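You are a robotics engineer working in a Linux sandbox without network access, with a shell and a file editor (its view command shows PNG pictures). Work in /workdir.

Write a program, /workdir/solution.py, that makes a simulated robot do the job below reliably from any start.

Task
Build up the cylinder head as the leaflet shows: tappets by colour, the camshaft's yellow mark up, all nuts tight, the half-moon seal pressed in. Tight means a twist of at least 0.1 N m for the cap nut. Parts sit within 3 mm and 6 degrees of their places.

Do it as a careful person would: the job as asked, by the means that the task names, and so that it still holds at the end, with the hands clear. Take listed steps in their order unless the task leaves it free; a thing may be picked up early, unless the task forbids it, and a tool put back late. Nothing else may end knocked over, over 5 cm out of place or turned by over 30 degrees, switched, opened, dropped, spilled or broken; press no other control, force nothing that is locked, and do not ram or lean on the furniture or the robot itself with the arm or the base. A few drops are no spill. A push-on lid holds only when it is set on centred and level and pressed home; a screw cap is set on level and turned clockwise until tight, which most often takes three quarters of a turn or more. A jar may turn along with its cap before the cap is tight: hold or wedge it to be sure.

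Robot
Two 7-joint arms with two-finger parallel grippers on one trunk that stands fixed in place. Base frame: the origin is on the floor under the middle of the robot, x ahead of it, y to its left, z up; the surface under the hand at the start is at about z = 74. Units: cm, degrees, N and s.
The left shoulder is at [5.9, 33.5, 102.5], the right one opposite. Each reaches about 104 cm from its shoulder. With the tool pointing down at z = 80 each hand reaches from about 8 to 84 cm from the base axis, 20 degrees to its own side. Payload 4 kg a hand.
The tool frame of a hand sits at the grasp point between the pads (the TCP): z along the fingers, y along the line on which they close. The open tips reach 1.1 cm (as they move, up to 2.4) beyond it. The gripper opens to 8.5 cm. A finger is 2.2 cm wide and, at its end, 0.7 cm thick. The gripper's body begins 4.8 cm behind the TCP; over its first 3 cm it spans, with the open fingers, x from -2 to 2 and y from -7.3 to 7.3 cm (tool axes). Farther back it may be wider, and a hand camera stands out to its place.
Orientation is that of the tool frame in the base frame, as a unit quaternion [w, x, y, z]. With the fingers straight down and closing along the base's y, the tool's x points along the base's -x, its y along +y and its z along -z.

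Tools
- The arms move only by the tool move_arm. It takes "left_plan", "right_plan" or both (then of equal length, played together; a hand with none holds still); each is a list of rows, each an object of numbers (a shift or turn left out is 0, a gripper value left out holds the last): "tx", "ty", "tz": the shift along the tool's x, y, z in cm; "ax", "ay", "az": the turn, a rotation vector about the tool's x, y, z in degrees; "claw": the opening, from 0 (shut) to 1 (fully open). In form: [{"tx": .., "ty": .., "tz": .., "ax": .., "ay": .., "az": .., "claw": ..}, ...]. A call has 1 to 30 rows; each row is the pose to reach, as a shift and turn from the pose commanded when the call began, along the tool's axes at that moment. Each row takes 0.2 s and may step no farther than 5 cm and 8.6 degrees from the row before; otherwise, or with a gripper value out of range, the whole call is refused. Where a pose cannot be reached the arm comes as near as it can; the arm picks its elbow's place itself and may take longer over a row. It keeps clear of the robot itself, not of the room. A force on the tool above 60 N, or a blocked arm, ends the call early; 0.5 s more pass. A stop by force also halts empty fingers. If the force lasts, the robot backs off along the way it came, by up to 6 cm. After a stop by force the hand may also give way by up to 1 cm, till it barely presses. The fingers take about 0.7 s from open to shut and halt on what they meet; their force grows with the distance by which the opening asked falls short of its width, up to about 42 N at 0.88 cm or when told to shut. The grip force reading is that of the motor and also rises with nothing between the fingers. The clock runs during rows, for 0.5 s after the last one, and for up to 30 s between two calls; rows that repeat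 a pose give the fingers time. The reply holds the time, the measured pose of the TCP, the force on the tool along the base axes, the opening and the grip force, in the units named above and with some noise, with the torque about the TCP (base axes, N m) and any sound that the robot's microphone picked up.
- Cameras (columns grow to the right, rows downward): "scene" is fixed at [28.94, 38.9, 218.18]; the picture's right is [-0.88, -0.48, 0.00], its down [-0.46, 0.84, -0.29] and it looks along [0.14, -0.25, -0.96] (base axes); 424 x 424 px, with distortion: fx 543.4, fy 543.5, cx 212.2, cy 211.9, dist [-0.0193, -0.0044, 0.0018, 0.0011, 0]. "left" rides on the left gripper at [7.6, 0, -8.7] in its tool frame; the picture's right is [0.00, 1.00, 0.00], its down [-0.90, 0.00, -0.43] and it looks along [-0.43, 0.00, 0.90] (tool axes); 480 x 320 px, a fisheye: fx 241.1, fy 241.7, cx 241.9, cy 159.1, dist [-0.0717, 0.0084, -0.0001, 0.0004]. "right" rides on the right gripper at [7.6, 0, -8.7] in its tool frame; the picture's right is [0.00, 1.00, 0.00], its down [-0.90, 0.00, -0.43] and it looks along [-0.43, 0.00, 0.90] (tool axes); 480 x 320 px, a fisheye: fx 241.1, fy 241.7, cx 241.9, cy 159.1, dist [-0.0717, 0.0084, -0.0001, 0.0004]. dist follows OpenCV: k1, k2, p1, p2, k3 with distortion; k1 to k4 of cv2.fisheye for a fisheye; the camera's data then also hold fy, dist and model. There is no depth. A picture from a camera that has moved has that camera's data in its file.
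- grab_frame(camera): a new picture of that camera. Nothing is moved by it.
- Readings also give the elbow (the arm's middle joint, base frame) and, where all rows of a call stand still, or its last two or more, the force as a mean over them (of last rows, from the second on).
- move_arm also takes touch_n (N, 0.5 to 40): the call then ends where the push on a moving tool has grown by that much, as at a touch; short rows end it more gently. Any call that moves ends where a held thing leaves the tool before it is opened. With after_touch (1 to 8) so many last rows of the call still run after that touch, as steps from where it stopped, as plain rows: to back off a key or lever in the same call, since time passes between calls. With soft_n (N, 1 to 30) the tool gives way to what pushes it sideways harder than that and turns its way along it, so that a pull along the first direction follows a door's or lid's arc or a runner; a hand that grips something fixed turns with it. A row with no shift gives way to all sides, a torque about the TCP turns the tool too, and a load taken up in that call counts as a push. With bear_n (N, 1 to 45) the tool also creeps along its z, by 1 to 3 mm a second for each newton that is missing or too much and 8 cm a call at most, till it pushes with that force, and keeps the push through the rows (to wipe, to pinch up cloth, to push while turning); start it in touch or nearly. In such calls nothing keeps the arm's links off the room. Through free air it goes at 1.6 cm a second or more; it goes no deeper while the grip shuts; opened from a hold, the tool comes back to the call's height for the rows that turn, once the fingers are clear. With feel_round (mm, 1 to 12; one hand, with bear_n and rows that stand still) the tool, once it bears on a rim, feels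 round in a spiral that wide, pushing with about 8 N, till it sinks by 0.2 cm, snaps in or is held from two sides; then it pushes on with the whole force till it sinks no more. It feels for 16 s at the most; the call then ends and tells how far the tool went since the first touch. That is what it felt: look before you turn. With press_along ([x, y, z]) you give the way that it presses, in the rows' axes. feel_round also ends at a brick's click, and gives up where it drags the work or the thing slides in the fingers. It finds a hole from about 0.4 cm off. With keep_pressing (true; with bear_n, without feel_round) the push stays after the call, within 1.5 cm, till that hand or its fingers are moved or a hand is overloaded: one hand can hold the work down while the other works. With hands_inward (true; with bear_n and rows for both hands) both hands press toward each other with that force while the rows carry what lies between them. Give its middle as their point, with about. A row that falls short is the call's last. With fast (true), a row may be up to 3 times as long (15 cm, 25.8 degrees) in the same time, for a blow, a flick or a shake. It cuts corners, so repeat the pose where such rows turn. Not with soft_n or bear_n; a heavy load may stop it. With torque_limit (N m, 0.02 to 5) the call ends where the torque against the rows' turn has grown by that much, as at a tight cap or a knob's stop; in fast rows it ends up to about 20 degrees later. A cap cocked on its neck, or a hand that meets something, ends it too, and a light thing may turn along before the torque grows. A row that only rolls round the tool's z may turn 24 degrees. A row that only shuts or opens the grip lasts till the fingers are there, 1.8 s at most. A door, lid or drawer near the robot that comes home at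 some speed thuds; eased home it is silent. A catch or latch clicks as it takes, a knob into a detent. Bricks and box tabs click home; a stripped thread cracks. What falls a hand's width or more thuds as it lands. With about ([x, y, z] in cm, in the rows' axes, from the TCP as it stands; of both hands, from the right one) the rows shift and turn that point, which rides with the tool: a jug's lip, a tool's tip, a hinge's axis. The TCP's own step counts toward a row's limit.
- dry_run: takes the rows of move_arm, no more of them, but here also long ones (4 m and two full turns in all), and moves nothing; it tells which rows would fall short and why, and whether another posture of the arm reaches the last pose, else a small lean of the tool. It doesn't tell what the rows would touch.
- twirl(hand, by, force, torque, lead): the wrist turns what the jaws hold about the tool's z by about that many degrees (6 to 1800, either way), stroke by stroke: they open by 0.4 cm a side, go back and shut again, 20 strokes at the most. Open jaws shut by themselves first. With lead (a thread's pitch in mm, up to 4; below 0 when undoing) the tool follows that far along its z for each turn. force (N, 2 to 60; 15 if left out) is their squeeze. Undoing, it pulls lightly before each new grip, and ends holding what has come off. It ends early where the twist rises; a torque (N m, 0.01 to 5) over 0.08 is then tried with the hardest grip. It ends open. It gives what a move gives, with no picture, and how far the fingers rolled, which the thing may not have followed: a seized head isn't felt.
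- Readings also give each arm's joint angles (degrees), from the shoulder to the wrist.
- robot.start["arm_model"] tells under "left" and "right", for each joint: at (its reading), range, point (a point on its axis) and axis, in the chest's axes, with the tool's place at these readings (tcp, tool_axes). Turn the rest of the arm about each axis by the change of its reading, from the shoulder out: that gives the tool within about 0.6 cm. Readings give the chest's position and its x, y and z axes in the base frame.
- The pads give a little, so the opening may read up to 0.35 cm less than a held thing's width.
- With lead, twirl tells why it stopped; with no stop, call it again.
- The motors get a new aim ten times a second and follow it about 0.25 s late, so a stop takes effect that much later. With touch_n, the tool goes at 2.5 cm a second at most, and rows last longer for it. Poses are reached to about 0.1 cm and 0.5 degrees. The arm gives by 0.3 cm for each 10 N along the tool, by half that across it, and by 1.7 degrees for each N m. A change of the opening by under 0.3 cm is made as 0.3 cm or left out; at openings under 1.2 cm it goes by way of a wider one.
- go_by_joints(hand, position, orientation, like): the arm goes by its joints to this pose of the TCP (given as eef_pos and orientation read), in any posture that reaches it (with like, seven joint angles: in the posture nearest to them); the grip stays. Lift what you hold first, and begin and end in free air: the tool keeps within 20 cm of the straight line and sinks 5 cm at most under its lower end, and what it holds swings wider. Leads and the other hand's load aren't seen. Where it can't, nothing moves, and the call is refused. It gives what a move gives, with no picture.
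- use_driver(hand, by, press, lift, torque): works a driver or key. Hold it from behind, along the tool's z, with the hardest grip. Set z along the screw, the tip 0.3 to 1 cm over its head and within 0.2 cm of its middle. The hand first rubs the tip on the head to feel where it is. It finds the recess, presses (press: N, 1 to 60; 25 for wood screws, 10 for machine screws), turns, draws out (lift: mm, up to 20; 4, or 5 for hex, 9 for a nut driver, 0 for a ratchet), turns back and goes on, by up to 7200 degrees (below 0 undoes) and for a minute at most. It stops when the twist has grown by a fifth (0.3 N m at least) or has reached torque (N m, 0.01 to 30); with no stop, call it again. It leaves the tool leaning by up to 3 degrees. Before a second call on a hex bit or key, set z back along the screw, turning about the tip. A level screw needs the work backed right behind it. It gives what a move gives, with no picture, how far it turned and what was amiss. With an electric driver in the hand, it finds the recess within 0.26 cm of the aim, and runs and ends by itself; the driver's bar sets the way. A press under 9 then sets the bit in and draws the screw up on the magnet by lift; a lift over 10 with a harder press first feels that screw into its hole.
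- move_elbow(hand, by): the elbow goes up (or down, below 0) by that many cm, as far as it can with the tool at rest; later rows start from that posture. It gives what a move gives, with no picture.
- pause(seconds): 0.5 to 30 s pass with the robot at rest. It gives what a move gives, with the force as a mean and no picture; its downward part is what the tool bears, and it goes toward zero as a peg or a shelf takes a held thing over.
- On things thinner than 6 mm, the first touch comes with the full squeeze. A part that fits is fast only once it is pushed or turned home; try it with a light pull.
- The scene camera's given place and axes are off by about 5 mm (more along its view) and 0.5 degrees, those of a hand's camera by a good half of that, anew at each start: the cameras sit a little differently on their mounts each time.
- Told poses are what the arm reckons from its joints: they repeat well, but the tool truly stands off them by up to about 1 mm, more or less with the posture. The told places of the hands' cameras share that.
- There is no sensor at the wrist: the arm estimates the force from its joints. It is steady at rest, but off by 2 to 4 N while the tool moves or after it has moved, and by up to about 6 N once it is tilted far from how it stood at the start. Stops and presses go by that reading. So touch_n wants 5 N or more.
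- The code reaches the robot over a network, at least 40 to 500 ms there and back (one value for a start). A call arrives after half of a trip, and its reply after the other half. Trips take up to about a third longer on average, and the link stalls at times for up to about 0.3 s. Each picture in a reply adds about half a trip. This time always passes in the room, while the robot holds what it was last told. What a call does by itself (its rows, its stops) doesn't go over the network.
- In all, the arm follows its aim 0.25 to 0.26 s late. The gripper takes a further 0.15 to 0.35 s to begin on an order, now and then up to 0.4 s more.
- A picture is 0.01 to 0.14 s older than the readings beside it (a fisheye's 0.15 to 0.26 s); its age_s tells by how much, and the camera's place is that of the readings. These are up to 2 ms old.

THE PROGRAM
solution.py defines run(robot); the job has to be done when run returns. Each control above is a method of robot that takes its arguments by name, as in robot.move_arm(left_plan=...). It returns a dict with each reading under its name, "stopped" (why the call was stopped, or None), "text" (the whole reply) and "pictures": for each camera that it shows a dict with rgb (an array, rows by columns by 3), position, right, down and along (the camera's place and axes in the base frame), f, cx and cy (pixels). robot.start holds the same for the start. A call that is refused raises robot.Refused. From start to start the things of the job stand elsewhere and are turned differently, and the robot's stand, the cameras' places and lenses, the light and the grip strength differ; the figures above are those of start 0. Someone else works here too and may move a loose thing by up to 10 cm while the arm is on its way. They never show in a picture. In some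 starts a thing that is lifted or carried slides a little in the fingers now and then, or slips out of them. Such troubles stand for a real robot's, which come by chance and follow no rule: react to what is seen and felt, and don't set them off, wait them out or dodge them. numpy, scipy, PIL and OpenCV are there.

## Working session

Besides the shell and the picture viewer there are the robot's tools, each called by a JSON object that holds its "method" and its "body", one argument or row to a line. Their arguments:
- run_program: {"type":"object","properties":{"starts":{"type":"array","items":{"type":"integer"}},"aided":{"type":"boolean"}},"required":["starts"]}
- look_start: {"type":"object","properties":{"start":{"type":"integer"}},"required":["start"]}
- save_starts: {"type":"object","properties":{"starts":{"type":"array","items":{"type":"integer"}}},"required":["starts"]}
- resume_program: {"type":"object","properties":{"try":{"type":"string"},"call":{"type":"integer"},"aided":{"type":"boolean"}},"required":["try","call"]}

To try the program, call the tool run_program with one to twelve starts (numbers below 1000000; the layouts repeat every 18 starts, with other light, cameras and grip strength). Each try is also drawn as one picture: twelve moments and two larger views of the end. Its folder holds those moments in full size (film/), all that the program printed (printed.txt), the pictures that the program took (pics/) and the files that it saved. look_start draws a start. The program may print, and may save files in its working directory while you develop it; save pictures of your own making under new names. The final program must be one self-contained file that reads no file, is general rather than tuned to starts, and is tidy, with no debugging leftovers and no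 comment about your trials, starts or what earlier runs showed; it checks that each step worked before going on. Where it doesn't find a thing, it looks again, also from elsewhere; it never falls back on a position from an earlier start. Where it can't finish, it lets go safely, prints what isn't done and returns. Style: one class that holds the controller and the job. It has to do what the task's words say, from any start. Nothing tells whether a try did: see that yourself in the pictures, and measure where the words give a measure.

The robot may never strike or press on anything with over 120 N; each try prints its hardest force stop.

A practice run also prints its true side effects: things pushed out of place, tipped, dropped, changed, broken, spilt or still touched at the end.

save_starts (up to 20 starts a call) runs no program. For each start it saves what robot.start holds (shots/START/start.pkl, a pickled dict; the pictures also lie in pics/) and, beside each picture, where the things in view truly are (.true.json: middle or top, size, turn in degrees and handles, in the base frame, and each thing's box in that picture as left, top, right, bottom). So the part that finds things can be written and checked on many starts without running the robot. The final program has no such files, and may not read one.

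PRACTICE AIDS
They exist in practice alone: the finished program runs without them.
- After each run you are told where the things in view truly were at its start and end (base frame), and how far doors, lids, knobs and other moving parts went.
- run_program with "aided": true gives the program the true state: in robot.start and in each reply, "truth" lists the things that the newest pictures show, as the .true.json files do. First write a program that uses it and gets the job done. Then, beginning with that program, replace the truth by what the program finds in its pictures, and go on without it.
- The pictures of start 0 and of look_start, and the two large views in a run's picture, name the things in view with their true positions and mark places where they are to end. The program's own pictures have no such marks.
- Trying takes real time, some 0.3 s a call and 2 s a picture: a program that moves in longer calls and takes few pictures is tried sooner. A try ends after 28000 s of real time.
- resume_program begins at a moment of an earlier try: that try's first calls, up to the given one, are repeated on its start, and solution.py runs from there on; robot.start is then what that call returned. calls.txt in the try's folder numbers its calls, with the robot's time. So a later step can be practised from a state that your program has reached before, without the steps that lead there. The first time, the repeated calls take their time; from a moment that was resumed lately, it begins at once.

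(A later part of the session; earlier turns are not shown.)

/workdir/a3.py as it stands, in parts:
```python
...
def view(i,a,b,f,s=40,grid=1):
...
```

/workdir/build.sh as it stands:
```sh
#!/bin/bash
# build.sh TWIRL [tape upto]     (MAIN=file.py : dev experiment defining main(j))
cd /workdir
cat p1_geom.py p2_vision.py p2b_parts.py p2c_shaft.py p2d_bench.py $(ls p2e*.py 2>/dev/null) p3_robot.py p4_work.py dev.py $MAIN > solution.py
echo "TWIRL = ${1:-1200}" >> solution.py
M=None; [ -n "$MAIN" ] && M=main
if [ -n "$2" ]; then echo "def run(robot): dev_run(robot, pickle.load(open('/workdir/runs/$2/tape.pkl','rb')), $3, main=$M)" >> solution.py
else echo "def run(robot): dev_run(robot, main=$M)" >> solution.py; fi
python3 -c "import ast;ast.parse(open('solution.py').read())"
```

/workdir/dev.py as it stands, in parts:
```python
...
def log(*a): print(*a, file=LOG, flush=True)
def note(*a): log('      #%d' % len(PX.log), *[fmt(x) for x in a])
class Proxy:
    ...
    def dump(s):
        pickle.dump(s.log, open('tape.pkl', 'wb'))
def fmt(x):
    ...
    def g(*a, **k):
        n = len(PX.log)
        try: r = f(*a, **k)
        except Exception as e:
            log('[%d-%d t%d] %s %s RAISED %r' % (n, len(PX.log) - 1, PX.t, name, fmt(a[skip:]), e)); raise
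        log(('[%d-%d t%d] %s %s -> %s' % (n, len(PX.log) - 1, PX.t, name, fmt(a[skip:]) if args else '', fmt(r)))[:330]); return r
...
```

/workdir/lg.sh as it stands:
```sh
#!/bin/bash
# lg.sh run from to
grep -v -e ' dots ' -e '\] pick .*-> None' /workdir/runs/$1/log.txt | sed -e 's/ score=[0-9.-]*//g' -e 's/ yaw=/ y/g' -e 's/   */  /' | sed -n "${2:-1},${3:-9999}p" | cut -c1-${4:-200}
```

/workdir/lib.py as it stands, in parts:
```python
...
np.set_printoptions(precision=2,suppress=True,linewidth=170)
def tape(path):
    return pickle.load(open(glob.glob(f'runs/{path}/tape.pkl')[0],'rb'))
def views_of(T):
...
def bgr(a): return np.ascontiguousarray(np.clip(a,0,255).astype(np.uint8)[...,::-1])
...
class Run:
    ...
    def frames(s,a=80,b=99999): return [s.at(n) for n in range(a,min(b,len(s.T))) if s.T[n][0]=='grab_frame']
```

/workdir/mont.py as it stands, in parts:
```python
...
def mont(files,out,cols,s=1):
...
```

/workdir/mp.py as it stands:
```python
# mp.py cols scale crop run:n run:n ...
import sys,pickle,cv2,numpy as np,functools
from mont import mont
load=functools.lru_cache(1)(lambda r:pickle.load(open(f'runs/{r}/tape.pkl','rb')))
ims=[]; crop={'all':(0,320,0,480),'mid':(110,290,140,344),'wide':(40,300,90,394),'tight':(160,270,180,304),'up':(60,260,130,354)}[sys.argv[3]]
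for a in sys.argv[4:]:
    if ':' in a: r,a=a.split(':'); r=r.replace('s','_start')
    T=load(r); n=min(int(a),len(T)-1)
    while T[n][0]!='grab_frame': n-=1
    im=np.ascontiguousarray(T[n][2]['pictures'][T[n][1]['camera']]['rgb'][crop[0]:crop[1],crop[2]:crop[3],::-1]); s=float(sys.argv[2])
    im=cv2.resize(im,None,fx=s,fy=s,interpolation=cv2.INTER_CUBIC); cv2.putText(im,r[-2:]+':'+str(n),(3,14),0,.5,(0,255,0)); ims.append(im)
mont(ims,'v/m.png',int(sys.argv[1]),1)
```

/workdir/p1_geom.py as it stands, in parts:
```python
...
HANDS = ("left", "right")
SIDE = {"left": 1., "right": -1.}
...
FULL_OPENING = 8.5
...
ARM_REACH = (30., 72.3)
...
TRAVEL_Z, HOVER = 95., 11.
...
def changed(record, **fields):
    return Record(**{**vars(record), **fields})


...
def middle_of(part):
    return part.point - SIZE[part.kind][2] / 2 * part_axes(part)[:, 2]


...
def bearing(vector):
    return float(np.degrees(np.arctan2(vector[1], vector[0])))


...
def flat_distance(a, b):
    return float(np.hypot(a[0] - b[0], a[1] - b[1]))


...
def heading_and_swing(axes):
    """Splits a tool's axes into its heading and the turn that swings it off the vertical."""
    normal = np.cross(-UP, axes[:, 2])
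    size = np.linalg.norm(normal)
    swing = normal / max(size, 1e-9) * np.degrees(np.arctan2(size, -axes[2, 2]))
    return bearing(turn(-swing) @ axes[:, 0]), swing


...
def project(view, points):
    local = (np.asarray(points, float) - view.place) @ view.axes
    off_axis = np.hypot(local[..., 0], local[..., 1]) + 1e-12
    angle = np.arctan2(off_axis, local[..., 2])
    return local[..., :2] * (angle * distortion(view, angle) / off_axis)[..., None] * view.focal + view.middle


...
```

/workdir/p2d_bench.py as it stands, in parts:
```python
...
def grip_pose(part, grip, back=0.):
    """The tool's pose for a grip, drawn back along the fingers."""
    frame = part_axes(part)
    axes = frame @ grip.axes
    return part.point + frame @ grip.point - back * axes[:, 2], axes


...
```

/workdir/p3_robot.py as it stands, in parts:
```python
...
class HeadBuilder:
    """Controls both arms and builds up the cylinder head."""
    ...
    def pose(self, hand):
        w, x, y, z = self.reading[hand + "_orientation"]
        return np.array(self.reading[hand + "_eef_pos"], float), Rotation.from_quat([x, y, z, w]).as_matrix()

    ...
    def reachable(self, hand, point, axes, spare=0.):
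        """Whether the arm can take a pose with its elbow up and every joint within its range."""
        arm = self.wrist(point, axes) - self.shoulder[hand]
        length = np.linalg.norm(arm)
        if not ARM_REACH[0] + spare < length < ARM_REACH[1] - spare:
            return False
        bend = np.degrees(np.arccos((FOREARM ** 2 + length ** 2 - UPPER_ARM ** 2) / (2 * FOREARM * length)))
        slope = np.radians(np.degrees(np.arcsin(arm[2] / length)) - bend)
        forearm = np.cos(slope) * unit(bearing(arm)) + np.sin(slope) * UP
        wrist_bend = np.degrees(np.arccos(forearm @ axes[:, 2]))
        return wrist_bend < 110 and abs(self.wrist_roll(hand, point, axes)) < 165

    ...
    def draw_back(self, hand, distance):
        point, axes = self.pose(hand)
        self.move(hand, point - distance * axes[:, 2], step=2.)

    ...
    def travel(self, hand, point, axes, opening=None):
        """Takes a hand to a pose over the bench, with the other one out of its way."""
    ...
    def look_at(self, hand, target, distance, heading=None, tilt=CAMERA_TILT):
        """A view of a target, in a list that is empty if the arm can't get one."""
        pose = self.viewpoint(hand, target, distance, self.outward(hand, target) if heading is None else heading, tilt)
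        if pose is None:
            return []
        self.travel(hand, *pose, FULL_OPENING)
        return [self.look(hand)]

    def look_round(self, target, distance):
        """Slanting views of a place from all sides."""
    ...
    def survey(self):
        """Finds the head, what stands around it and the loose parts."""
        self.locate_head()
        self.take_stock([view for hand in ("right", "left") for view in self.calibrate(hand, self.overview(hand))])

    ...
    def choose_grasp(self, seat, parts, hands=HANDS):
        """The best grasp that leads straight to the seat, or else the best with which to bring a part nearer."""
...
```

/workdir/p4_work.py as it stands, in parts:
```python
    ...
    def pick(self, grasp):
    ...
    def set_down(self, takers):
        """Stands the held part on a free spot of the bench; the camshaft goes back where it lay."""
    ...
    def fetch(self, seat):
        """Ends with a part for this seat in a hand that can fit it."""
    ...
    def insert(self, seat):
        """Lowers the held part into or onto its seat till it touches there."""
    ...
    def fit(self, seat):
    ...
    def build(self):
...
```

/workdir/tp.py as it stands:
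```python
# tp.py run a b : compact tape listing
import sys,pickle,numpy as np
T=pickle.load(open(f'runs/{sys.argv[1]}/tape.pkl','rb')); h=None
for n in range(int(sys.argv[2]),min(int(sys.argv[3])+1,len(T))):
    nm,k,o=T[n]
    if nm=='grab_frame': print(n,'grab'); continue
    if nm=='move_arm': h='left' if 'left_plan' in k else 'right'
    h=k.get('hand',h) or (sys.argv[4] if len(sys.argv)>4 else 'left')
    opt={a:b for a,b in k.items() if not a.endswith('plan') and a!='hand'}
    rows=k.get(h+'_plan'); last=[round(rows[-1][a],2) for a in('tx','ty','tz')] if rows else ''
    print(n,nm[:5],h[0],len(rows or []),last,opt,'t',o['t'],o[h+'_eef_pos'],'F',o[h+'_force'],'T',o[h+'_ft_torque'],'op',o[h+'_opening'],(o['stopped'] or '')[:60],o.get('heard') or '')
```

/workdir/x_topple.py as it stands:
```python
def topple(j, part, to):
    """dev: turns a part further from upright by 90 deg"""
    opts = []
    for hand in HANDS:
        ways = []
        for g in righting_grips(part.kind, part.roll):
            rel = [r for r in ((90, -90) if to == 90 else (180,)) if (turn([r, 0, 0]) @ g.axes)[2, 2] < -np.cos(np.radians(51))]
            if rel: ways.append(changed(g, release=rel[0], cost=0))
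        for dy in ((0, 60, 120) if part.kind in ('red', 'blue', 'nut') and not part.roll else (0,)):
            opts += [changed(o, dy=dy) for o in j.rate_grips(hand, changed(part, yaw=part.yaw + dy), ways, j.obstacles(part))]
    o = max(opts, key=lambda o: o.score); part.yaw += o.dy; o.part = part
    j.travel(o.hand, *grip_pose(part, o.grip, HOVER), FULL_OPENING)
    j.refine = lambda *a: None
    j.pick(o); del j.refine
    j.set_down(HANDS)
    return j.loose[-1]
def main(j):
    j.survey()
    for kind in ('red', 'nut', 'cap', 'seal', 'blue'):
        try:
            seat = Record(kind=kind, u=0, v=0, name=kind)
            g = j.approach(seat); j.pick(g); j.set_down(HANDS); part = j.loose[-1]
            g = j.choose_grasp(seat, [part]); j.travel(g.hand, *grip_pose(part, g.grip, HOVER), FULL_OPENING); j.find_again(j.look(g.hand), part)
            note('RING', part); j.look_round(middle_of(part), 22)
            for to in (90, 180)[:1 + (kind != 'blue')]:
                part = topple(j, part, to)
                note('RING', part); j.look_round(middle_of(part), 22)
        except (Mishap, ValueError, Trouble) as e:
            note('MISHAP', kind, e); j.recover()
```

{"method": "run_program", "body": {
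  "starts": [6,4],
  "aided": true
}}

```text
start 6: the program ran to its end; ended at 506 s after 321 calls; force stops 0; side effects: ch seal is still touched; picture: runs/013_start6/film.png
truly, at the start (base frame, cm): inlet tappet middle [52.8, 24.3, 76.1], turned -85.0 degrees; exhaust tappet middle [35.6, 24.1, 75.3], turned -86.0 degrees; inlet tappet middle [47.0, 18.2, 76.1], turned -85.0 degrees; exhaust tappet middle [52.3, 29.8, 76.1], turned -85.0 degrees; inlet tappet middle [40.8, 13.2, 75.3], turned -110.0 degrees; exhaust tappet middle [46.5, 23.7, 76.1], turned -85.0 degrees; camshaft middle [36.5, -7.6, 77.4], turned -85.0 degrees; bearing cap middle [69.1, -38.9, 75.0], turned 89.0 degrees; bearing cap middle [66.0, -31.6, 75.0], turned -174.0 degrees; bearing cap middle [63.9, -21.7, 75.0], turned -4.0 degrees; cap nut middle [56.1, -26.6, 74.7], turned -90.0 degrees; cap nut middle [52.1, -29.7, 74.7], turned 131.0 degrees; cap nut middle [56.3, -31.2, 74.7], turned -63.0 degrees; cap nut middle [43.9, -33.3, 74.7], turned -50.0 degrees; cap nut middle [47.3, -41.0, 74.7], turned 78.0 degrees; cap nut middle [49.8, -34.5, 74.7], turned 171.0 degrees
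truly, at the end (base frame, cm): 
^^
  File "solution.py", line 1367, in recover
    self.set_down(HANDS)
    ~~~~~~~~~~~~~^^^^^^^
  File "solution.py", line 1212, in set_down
    self.travel(hold.hand, *grip_pose(part, hold.grip, HOVER))
    ~~~~~~~~~~~^^^^^^^^^^^^^^^^^^^^^^^^^^^^^^^^^^^^^^^^^^^^^^^
  File "solution.py", line 879, in travel
    raise Mishap(f"the {hand} arm fell short")
<run_path>.Mishap: the left arm fell short

start 4: the program ran to its end; ended at 336 s after 172 calls; force stops 0; side effects: ch exhaust2 is still touched; picture: runs/013_start4/film.png
truly, at the start (base frame, cm): inlet tappet middle [64.6, 34.9, 75.3], turned 156.0 degrees; exhaust tappet middle [48.9, 42.0, 75.3], turned -152.0 degrees; inlet tappet middle [47.6, 24.2, 76.1], turned -88.0 degrees; exhaust tappet middle [50.3, 47.5, 75.3], turned -76.0 degrees; inlet tappet middle [67.3, 12.6, 75.3], turned -125.0 degrees; exhaust tappet middle [47.1, 29.7, 76.1], turned -84.0 degrees; camshaft middle [37.4, -1.7, 77.4], turned -84.0 degrees; bearing cap middle [69.4, -10.9, 75.0], turned 14.0 degrees; bearing cap middle [65.8, 1.9, 75.0], turned 142.0 degrees; bearing cap middle [63.0, -19.8, 75.0], turned -38.0 degrees; cap nut middle [46.3, -21.6, 74.7], turned -33.0 degrees; cap nut middle [38.2, -20.4, 74.7], turned 77.0 degrees; cap nut middle [49.9, -34.6, 74.7], turned -50.0 degrees; cap nut middle [37.6, -35.0, 74.7], turned -45.0 degrees; cap nut middle [66.5, -34.8, 74.7], turned -19.0 degrees; cap nut middle [54.0, -52.1, 74.7], turned -16.0 degrees
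truly, at the end (base frame, cm): inlet tappet middle [64.6, 34.9, 75.3], turned 156.0 degrees; exhaust tappet middle [48.9, 42.0, 75.3], turned -152.0 degrees; inlet tappet middle [47.6, 24.2, 76.1], turned -88.0 degrees; exhaust tappet middle [30.1, 38.0, 94.1], turned 137.0 degrees; inlet tappet middle [67.3, 12.6, 75.3], turned -125.0 degrees; exhaust tappet middle [47.1, 29.7, 76.1], turned -84.0 degrees; camshaft middle [37.4, -1.7, 77.4], turned -84.0 degrees; bearing cap middle [69.4, -10.9, 75.0], turned 14.0 degrees; bearing cap middle [65.8, 1.9, 75.0], turned 142.0 degrees; bearing cap middle [63.0, -19.8, 75.0], turned -38.0 degrees; cap nut middle [46.3, -21.6, 74.7], turned -33.0 degrees; cap nut middle [38.2, -20.4, 74.7], turned 77.0 degrees; cap nut middle [49.9, -34.6, 74.7], turned -50.0 degrees; cap nut middle [37.6, -35.0, 74.7], turned -45.0 degrees; cap nut middle [66.5, -34.8, 74.7], turned -19.0 degrees; cap nut middle [54.0, -52.1, 74.7], turned -16.0 degrees
^
  File "solution.py", line 1367, in recover
    self.set_down(HANDS)
    ~~~~~~~~~~~~~^^^^^^^
  File "solution.py", line 1212, in set_down
    self.travel(hold.hand, *grip_pose(part, hold.grip, HOVER))
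    ~~~~~~~~~~~^^^^^^^^^^^^^^^^^^^^^^^^^^^^^^^^^^^^^^^^^^^^^^^
  File "solution.py", line 879, in travel
    raise Mishap(f"the {hand} arm fell short")
<run_path>.Mishap: the right arm fell short
```

```bash
cd /workdir
for s in 6 4; do ./lg.sh 013_start$s 4 99 230 | grep -e RING -e MISHAP -e choose_spot -e RAISED -e '!!' | sed -e 's/offset=.*size=1.0//' | cut -c1-190; done; python3 - <<'E'
import pickle
for s in (6,4):
    T=pickle.load(open(f'/workdir/runs/013_start{s}/tape.pkl','rb'))
    for nm,k,o in T[-7:]:
        if nm!='grab_frame':
            h=k.get('hand') or ('left' if 'left_plan' in k else 'right'); print(s,nm,h,o[h+'_eef_pos'],o[h+'_orientation'],o[h+'_joint angles'])
E
```

```text
[90-89 t125] choose_spot [{left {red [35.68,24.06,76.6] y171.1} grip(0,165,0) offset=[0.02,-0.0,1.78] opening=2.68 size=0.99},[left,right],[]] -> {red [35.0,23.0,76.6] y-184.97}
  #99 RING {red [35.01,22.95,76.6] y153.57}
[122-129 t192] pick [{right {red [35.01,22.95,76.6] y153.57} grip(0.0,270,40)>90 room=3.16 dy=0}] RAISED Mishap('the red was not gripped squarely')
  #130 MISHAP red the red was not gripped squarely
[145-144 t213] choose_spot [{right {nut [47.25,-40.95,75.4] y-11.57} grip(0,0,0) },[left,right],[]] -> {nut [53.0,-41.0,75.4] y-10.13}
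  #154 RING {nut [53.04,-40.93,75.4] y-10.82}
[184-183 t278] choose_spot [{left {nut [53.04,-40.93,75.4] y49.18} grip(0.0,270,40)>90 },[left,right],[]] -> {nut [63.26,11.65,74.9] y158.43 roll=90}
  #191 RING {nut [63.28,11.51,74.9] y158.7 roll=90}
  #210 MISHAP nut max() iterable argument is empty
[225-224 t349] choose_spot [{right {cap [65.94,-31.6,76.0] y95.95} grip(0,270,0) 3},[left,right],[]] -> {cap [65.0,-49.0,76.0] y74.43}
  !! call 225 move_arm stopped in row 5 (right hand): the held thing left the tool; the commanded pose is now the measured one | heard None
  #228 MISHAP cap the cap has slipped out of the fingers
[242-241 t369] choose_spot [{right {seal [43.1,-45.14,75.8] y87.8} grip(0,270,0) },[left,right],[]] -> {seal [43.0,-41.0,75.8] y77.18}
  #251 RING {seal [43.0,-40.9,75.8] y74.45}
[281-280 t430] choose_spot [{right {seal [43.0,-40.9,75.8] y74.45} grip(0.0,270,-40)>-90 },[left,right],[]] -> {seal [42.8,-41.88,74.8] y167.18 roll=-90}
  #288 RING {seal [42.72,-41.91,74.8] y167.02 roll=-90}
[319-318 t497] choose_spot [{left {seal [42.72,-41.91,74.8] y167.02 roll=-90} grip(-90,90,40)>180 },[left,right],[]] -> {seal [39.0,-39.0,74.0] y-290.52 roll=180}
  #321 MISHAP seal the left arm fell short
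[321-320 t505] choose_spot [{left {seal [42.72,-41.91,74.8] y167.02 roll=-90} grip(-90,90,40)>180 },[left,right],[]] -> {seal [35.0,-35.0,74.0] y-292.05 roll=180}
[321-321 t505] recover [] RAISED Mishap('the left arm fell short')
  note('MISHAP', kind, e); j.recover()
[90-89 t155] choose_spot [{left {red [50.36,47.51,76.6] y146.12} grip(0,225,0) offset=[-0.0,-0.01,1.61] opening=2.67 size=0.99},[left,right],[]] -> {red [53.0,49.0,76.6] y153.26}
  #99 RING {red [53.03,49.0,76.6] y-157.4}
[130-129 t235] choose_spot [{left {red [53.03,49.0,76.6] y-37.4} grip(0.0,90,40)>-90 },[left,right],[]] -> {red [43.55,48.18,75.35] y-24.94 roll=-90}
  #137 RING {red [43.6,48.26,75.35] y-25.06 roll=-90}
[170-169 t327] choose_spot [{right {red [43.6,48.26,75.35] y-25.06 roll=-90} grip(-90,90,40)>180 },[left,right],[]] -> {red [37.0,41.0,74.0] y112.17 roll=180}
  #172 MISHAP red the right arm fell short
[172-171 t335] choose_spot [{right {red [43.6,48.26,75.35] y-25.06 roll=-90} grip(-90,90,40)>180 },[left,right],[]] -> {red [33.0,37.0,74.0] y113.79 roll=180}
[172-172 t336] recover [] RAISED Mishap('the right arm fell short')
  note('MISHAP', kind, e); j.recover()
6 move_arm left [43.08, -40.41, 76.63] [-0.265, -0.585, 0.736, -0.212] [46.0, 74.8, -20.9, 43.6, -18.3, 40.0, 67.4]
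6 pause right [38.03, -62.04, 103.02] [0.001, 0.985, 0.172, 0.0] [-82.8, 31.7, -66.6, 86.5, 29.4, 80.9, 34.6]
6 move_arm left [44.67, -33.66, 84.98] [-0.269, -0.585, 0.735, -0.213] [37.8, 62.3, -24.0, 58.0, -18.7, 40.4, 69.8]
6 move_arm left [29.48, -35.46, 94.98] [0.414, 0.155, 0.894, -0.077] [93.5, 50.1, 10.2, 67.6, 49.8, 52.5, 83.4]
6 move_arm left [29.49, -35.46, 95.01] [0.414, 0.156, 0.894, -0.078] [93.5, 50.1, 10.2, 67.6, 49.7, 52.5, 83.4]
6 move_arm left [29.48, -35.46, 95.0] [0.414, 0.156, 0.894, -0.078] [93.5, 50.1, 10.2, 67.6, 49.7, 52.5, 83.4]
4 move_arm right [42.68, 46.34, 76.91] [-0.182, 0.791, 0.508, 0.286] [63.3, 72.0, -5.2, 46.4, 9.6, 22.2, -5.3]
4 pause right [42.68, 46.34, 76.91] [-0.182, 0.791, 0.508, 0.286] [63.3, 72.0, -5.2, 46.4, 9.6, 22.2, -5.3]
4 move_arm right [39.8, 40.04, 85.43] [-0.182, 0.793, 0.505, 0.288] [63.5, 55.1, -3.5, 68.6, 9.6, 16.5, -7.8]
4 move_arm right [28.69, 37.41, 94.98] [0.385, -0.088, 0.908, 0.136] [88.3, 50.3, 0.1, 65.6, 55.8, 53.6, 72.1]
4 move_arm right [28.68, 37.42, 94.99] [0.385, -0.088, 0.908, 0.137] [88.3, 50.4, 0.1, 65.5, 55.7, 53.6, 72.1]
4 move_arm right [28.68, 37.42, 94.99] [0.385, -0.088, 0.908, 0.137] [88.3, 50.4, 0.1, 65.5, 55.7, 53.6, 72.1]
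```

```bash
cd /workdir && python3 tp.py 013_start6 124 130 right | cut -c1-150; cat > /tmp/a.py <<'E'
exec(open('lib.py').read())
ims=[]
def crop(v,p,w=32,s=3):
    x,y=np.rint(project(v,p)).astype(int); im=np.pad(bgr(v.rgb),((99,99),(99,99),(0,0)))[y+99-w:y+99+w,x+99-w:x+99+w]
    return cv2.resize(im,None,fx=s,fy=s,interpolation=cv2.INTER_CUBIC)
for r,a,b,p in (('013_start6',154,174,[53.04,-40.93,74.7]),('013_start6',191,210,[63,10.9,74.9]),('013_start6',288,308,[42.5,-42.7,74.8]),('013_start4',137,157,[43.1,47,75.35])):
    R=Run(r); F=R.frames(a,b); print(len(F),[round(np.linalg.norm(f.view.place-p)) for f in F])
    ims+=([crop(f.view,np.array(p)) for f in F]+[np.zeros((192,192,3),np.uint8)]*6)[:6]
    for t in R.T[F[2].n][2].get('truth',[]):
        if flat_distance(t['centre'],p)<3: print(t)
mont(ims,'v/m.png',6,1)
E
python3 /tmp/a.py
```

```text
124 grab
125 move_ r 1 [0.01, 0.02, 0.98] {} t 188.1 [34.18, 21.26, 78.24] F [-0.6, 0.4, 1.7] T [0.11, -0.21, 0.1] op 3.68  
126 move_ r 5 [0.06, -0.01, 1.77] {'touch_n': 8.0} t 189.7 [34.67, 22.39, 76.94] F [-0.1, 0.1, 1.3] T [0.06, 0.08, 0.12] op 3.68  
127 move_ r 1 [0.0, 0.0, 0.0] {} t 191.1 [34.68, 22.35, 76.95] F [-0.2, -0.3, 0.7] T [0.16, 0.09, 0.18] op 0.0  
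128 pause r 0  {'seconds': 0.6} t 192.2 [34.68, 22.35, 76.96] F [-0.1, -0.4, 0.7] T [0.15, 0.09, 0.18] op 0.0  
129 grab
130 move_ r 1 [0.0, 0.0, 0.0] {} t 193.6 [34.68, 22.35, 76.96] F [-0.1, -0.3, 0.8] T [0.17, 0.1, 0.18] op 1.0  
6 [22, 22, 22, 22, 22, 22]
{'name': 'cap nut', 'centre': [53.1, -41.0, 74.7], 'size': [1.8, 1.8, 1.4], 'yaw': 80.0, 'tilt': 0, 'foot_top_z': [74.0, 75.4]}
6 [22, 22, 22, 27, 27, 22]
{'name': 'cap nut', 'centre': [62.8, 11.2, 74.8], 'size': [1.8, 1.8, 1.4], 'yaw': 154.0, 'tilt': 96, 'foot_top_z': [73.5, 76.0]}
6 [22, 23, 22, 22, 21, 21]
5 [22, 22, 22, 22, 22]
{'name': 'exhaust tappet', 'centre': [43.2, 47.0, 75.4], 'size': [2.7, 2.7, 2.6], 'yaw': -26.0, 'tilt': 90, 'foot_top_z': [73.6, 77.1]}
```

View /workdir/v/m.png

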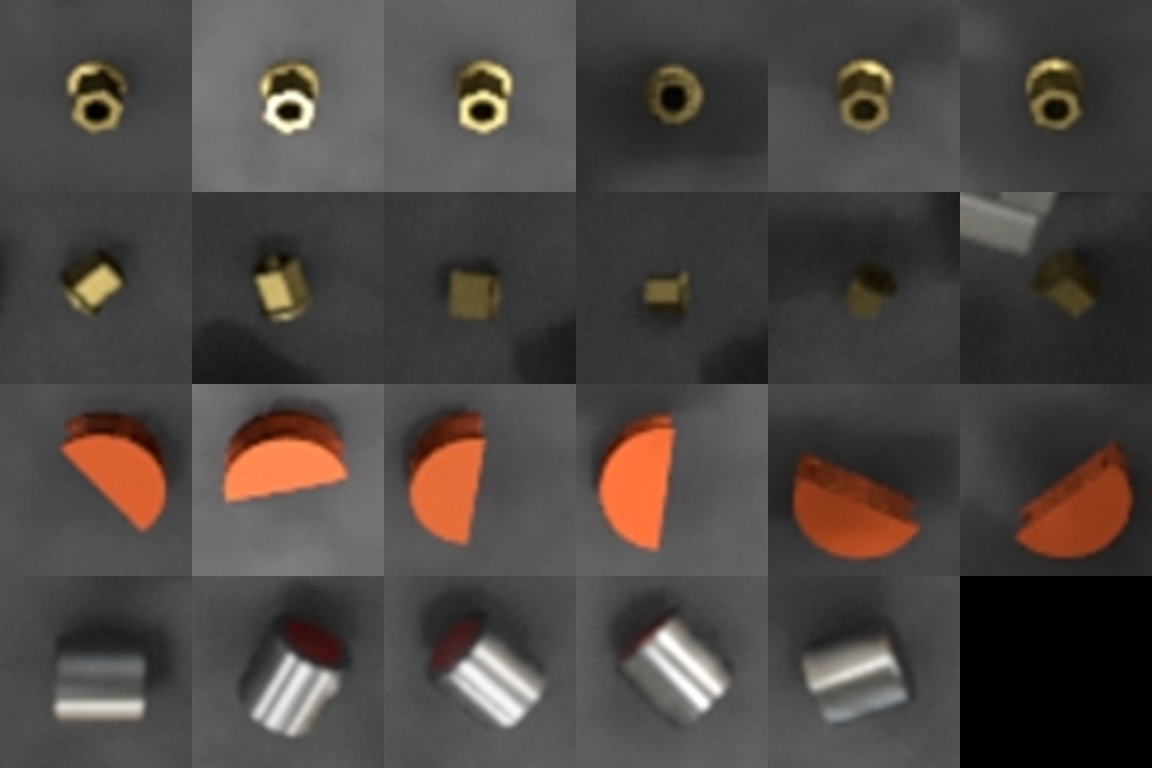

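```bash
cd /workdir && cat > ed.py <<'E'
class Ed:
    def __init__(s,p): s.p=p; s.s=open(p).read()
    def sub(s,a,b,new):
        i=s.s.index(a); j=s.s.index(b,i) if b else len(s.s); s.s=s.s[:i]+new+s.s[j:]; return s.save()
    def rep(s,a,b):
        assert a in s.s,a
        s.s=s.s.replace(a,b); return s.save()
    def save(s): open(s.p,'w').write(s.s); return s
E
python3 - <<'E'
from ed import Ed
e=Ed('p3_robot.py')
e.rep('''        """Whether the arm can take a pose with its elbow up and every joint within its range."""''','''        """Whether the arm can take a pose with its elbow up, clear of the trunk and with every joint within its range."""''')
e.rep('''< ARM_REACH[1] - spare:
''','''< ARM_REACH[1] - spare or SIDE[hand] * bearing(arm) < -62:
''')
e=Ed('x_topple.py')
e.rep('''    j.set_down(HANDS)
    return''','''    old = globals()['grips']
    if to == 90: globals()['grips'] = lambda p: [changed(g, release=0) for g in old(p) if g.axes[2, 2] > .6]
    try: j.set_down([o.hand])
    finally: globals()['grips'] = old
    return''')
e.rep('''    j.survey()
    for kind in ('red', 'nut', 'cap', 'seal', 'blue'):''','''    j.survey()
    if j.head.origin[1] > 0: return nut_test(j)
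    for kind in ('cap', 'nut', 'blue', 'seal'):''')
e.rep('''            note('RING', part); j.look_round(middle_of(part), 22)
            for to in (90, 180)[:1 + (kind != 'blue')]:''','''            if kind != 'nut': note('RING', part); j.look_round(middle_of(part), 22)
            for to in (90, 180):''')
e.s+='''
def nut_test(j):
    j.fit(j.steps[2][1])
    for seat in j.steps[3][2:4]:
        j.fetch(seat); hand = j.held.hand; j.insert(seat); j.held = None; start = j.pose(hand)[0]
        def tw(by, torque):
            j.reading = j.robot.twirl(hand=hand, by=by, force=25, torque=torque, lead=1.25)
            tr = [t for t in j.robot.grab_frame(camera=hand).get('truth', []) if t['name'] == 'cap nut' and flat_distance(t['centre'], start) < 1]
            note('TW', by, torque, j.reading['stopped'], j.pose(hand)[0] - start, heading_and_swing(j.pose(hand)[1])[1], j.reading[hand + '_force'], [(t['centre'][2], t['yaw']) for t in tr], j.reading['t'])
            return j.reading['stopped']
        for _ in range(4):
            if tw(1500, .15): break
        for t in (.15, .25, .25, .4): tw(60, t)
        j.draw_back(hand, 3.)
'''
e.save()
E
MAIN=x_topple.py ./build.sh 60
```

```text
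(no output)
```

{"method": "run_program", "body": {
  "starts": [4,1],
  "aided": true
}}

```text
start 4: the program ran to its end; ended at 1028 s after 512 calls; force stops 0; side effects: none; picture: runs/014_start4/film.png
truly, at the start (base frame, cm): inlet tappet middle [64.6, 34.9, 75.3], turned 156.0 degrees; exhaust tappet middle [48.9, 42.0, 75.3], turned -152.0 degrees; inlet tappet middle [47.6, 24.2, 76.1], turned -88.0 degrees; exhaust tappet middle [50.3, 47.5, 75.3], turned -76.0 degrees; inlet tappet middle [67.3, 12.6, 75.3], turned -125.0 degrees; exhaust tappet middle [47.1, 29.7, 76.1], turned -84.0 degrees; camshaft middle [37.4, -1.7, 77.4], turned -84.0 degrees; bearing cap middle [69.4, -10.9, 75.0], turned 14.0 degrees; bearing cap middle [65.8, 1.9, 75.0], turned 142.0 degrees; bearing cap middle [63.0, -19.8, 75.0], turned -38.0 degrees; cap nut middle [46.3, -21.6, 74.7], turned -33.0 degrees; cap nut middle [38.2, -20.4, 74.7], turned 77.0 degrees; cap nut middle [49.9, -34.6, 74.7], turned -50.0 degrees; cap nut middle [37.6, -35.0, 74.7], turned -45.0 degrees; cap nut middle [66.5, -34.8, 74.7], turned -19.0 degrees; cap nut middle [54.0, -52.1, 74.7], turned -16.0 degrees
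truly, at the end (base frame, cm): inlet tappet middle [69.1, -24.9, 75.3], turned -55.0 degrees; exhaust tappet middle [48.9, 42.0, 75.3], turned -152.0 degrees; inlet tappet middle [47.6, 24.2, 76.1], turned -88.0 degrees; exhaust tappet middle [50.3, 47.5, 75.3], turned -76.0 degrees; inlet tappet middle [67.3, 12.6, 75.3], turned -125.0 degrees; exhaust tappet middle [47.1, 29.7, 76.1], turned -84.0 degrees; camshaft middle [37.4, -1.7, 77.4], turned -84.0 degrees; bearing cap middle [43.0, -43.1, 75.0], turned 75.0 degrees; bearing cap middle [65.8, 1.9, 75.0], turned 142.0 degrees; bearing cap middle [63.0, -19.8, 75.0], turned -38.0 degrees; cap nut middle [46.3, -21.6, 74.7], turned -33.0 degrees; cap nut middle [38.2, -20.4, 74.7], turned 77.0 degrees; cap nut middle [49.9, -34.6, 74.7], turned -50.0 degrees; cap nut middle [37.6, -35.0, 74.7], turned -45.0 degrees; cap nut middle [53.2, -24.8, 74.7], turned 55.0 degrees; cap nut middle [54.0, -52.1, 74.7], turned -16.0 degrees

start 1: the program ran to its end; ended at 666 s after 180 calls; force stops 0; side effects: none; picture: runs/014_start1/film.png
truly, at the start (base frame, cm): inlet tappet middle [49.1, 33.1, 76.1], turned -80.0 degrees; exhaust tappet middle [41.8, 37.4, 76.1], turned -80.0 degrees; inlet tappet middle [43.8, 26.5, 76.1], turned -80.0 degrees; exhaust tappet middle [65.8, 28.8, 75.3], turned -137.0 degrees; inlet tappet middle [52.7, 20.1, 75.3], turned 24.0 degrees; exhaust tappet middle [42.8, 32.0, 76.1], turned -80.0 degrees; camshaft middle [35.6, -0.1, 77.4], turned -80.0 degrees; bearing cap middle [76.4, -38.3, 75.0], turned 103.0 degrees; bearing cap middle [44.9, -44.9, 75.0], turned 106.0 degrees; bearing cap middle [54.8, -20.0, 75.0], turned 18.0 degrees;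 cap nut middle [58.9, -16.7, 74.7], turned -157.0 degrees; cap nut middle [40.5, -24.4, 74.7], turned -129.0 degrees; cap nut middle [50.0, -25.2, 74.7], turned -67.0 degrees; cap nut middle [47.2, -32.7, 74.7], turned 105.0 degrees; cap nut middle [42.3, -32.8, 74.7], turned -89.0 degrees; cap nut middle [53.8, -34.6, 74.7], turned -147.0 degrees
truly, at the end (base frame, cm): inlet tappet middle [49.1, 33.1, 76.1], turned -80.0 degrees; exhaust tappet middle [41.8, 37.4, 76.1], turned -80.0 degrees; inlet tappet middle [43.8, 26.5, 76.1], turned -80.0 degrees; exhaust tappet middle [65.8, 28.8, 75.3], turned -137.0 degrees; exhaust tappet middle [42.8, 32.0, 76.1], turned -80.0 degrees; camshaft middle [35.6, -0.1, 77.4], turned -80.0 degrees; bearing cap middle [76.4, -38.3, 75.0], turned 103.0 degrees; bearing cap middle [51.7, 0.6, 85.2], turned -80.0 degrees; bearing cap middle [54.8, -20.0, 75.0], turned 18.0 degrees; cap nut middle [58.9, -16.7, 74.7], turned -157.0 degrees; cap nut middle [40.5, -24.4, 74.7], turned -129.0 degrees; cap nut middle [50.0, -25.2, 74.7], turned -67.0 degrees; cap nut middle [54.2, 1.0, 86.9], turned 112.0 degrees; cap nut middle [49.3, 0.1, 86.9], turned -60.0 degrees; cap nut middle [53.8, -34.6, 74.7], turned -147.0 degrees; half-moon seal middle [72.4, -45.7, 74.9], turned -141.0 degrees
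```

```bash
cd /workdir; grep -e TW -e 'twirl \[' runs/014_start1/log.txt | sed -e 's/   */ /' -e 's/the twist at the wrist//' -e 's/the commanded pose is now the measured one//' | cut -c1-210; ./lg.sh 014_start4 4 199 230 | grep -e RING -e MISHAP -e '!!' | cut -c1-120
```

```text
 .. call 128 twirl ['fingers rolled: 910.0', 'strokes: 6']
 #130 TW 1500 0.15 None [0.07,-0.04,-0.28] [0.73,0.41,-0.0] [1.0,0.3,0.1] [[87.3,117.0]] 242.5
 .. call 130 twirl ['fingers rolled: 900.0', 'strokes: 6']
 #132 TW 1500 0.15 None [-0.01,-0.06,-0.59] [0.4,-0.73,0.0] [-0.6,1.1,2.5] [[87.0,-64.0]] 314.3
 .. call 132 twirl ['fingers rolled: 322.0', 'strokes: 4']
 #134 TW 1500 0.15  rose to the torque asked for [-0.01,-0.06,-0.76] [0.41,-0.23,0.0] [0.2,0.1,1.0] [[86.9,-57.0]] 353.8
 .. call 134 twirl ['fingers rolled: 2.0', 'strokes: 2']
 #136 TW 60 0.15  rose to the torque asked for [-0.01,-0.05,-0.76] [0.41,-0.24,0.0] [-1.1,-1.1,1.3] [[86.9,-59.0]] 365.4
 .. call 136 twirl ['fingers rolled: 60.0', 'strokes: 3']
 #138 TW 60 0.25 None [0.0,-0.03,-0.77] [0.44,-0.36,0.0] [-0.8,0.3,0.8] [[86.9,-59.0]] 381.2
 .. call 138 twirl ['fingers rolled: 2.0', 'strokes: 2']
 #140 TW 60 0.25  rose to the torque asked for [-0.01,-0.03,-0.81] [0.48,-0.17,0.0] [-0.1,0.4,1.6] [[86.9,-60.0]] 399.6
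 .. call 140 twirl ['fingers rolled: 60.0', 'strokes: 1']
 #142 TW 60 0.4 None [0.02,-0.02,-0.83] [0.61,-0.09,0.0] [-0.2,1.6,0.3] [[86.9,-60.0]] 406.8
 .. call 166 twirl ['fingers rolled: 900.0', 'strokes: 6']
 #168 TW 1500 0.15 None [-0.01,-0.03,-0.3] [0.22,0.43,-0.0] [-0.6,1.9,-0.6] [[87.3,-55.0]] 503.0
 .. call 168 twirl ['fingers rolled: 900.0', 'strokes: 6']
 #170 TW 1500 0.15 None [0.04,-0.02,-0.6] [0.73,0.35,-0.0] [0.0,-0.4,-0.4] [[87.0,125.0]] 575.7
 .. call 170 twirl ['fingers rolled: 361.0', 'strokes: 5']
 #172 TW 1500 0.15  rose to the torque asked for [0.08,0.03,-0.67] [0.37,0.44,-0.0] [-2.1,0.7,0.8] [[86.9,116.0]] 625.5
 .. call 172 twirl ['fingers rolled: 2.0', 'strokes: 2']
 #174 TW 60 0.15  rose to the torque asked for [0.09,0.03,-0.67] [0.29,0.29,-0.0] [-0.4,0.5,1.1] [[86.9,113.0]] 637.2
 .. call 174 twirl ['fingers rolled: 2.0', 'strokes: 2']
 #176 TW 60 0.25  rose to the torque asked for [0.06,0.02,-0.66] [0.17,0.38,-0.0] [-1.2,1.0,1.2] [[86.9,112.0]] 649.2
 .. call 176 twirl ['fingers rolled: 60.0', 'strokes: 1']
 #178 TW 60 0.25 None [0.03,0.0,-0.68] [-0.1,0.4,0.0] [-0.2,0.4,0.7] [[86.9,112.0]] 656.4
 .. call 178 twirl ['fingers rolled: 60.0', 'strokes: 1']
 #180 TW 60 0.4 None [0.03,0.0,-0.68] [0.43,0.2,-0.0] [-0.2,1.0,1.4] [[86.9,112.0]] 663.5
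  #100 RING {cap [71.01,-24.95,76.0] y97.58}
  #134 RING {cap [42.74,-46.1,74.9] y-17.14 roll=90}
  #172 RING {cap [43.03,-43.11,74.0] y-14.51 roll=180}
  #231 RING {nut [37.21,27.53,74.9] y168.33 roll=90}
  #268 RING {nut [53.03,-24.94,74.0] y-35.1 roll=180}
  #310 RING {blue [65.09,35.02,76.6] y-154.32}
  #346 RING {blue [69.02,-32.3,75.5] y-177.57 roll=-90}
  #383 RING {blue [69.06,-25.03,74.0] y142.6 roll=180}
  #422 RING {seal [67.08,-43.22,75.8] y83.74}
  #458 RING {seal [64.8,-39.88,74.8] y-5.33 roll=90}
  #494 RING {seal [63.04,-31.13,74.0] y2.32 roll=180}
```

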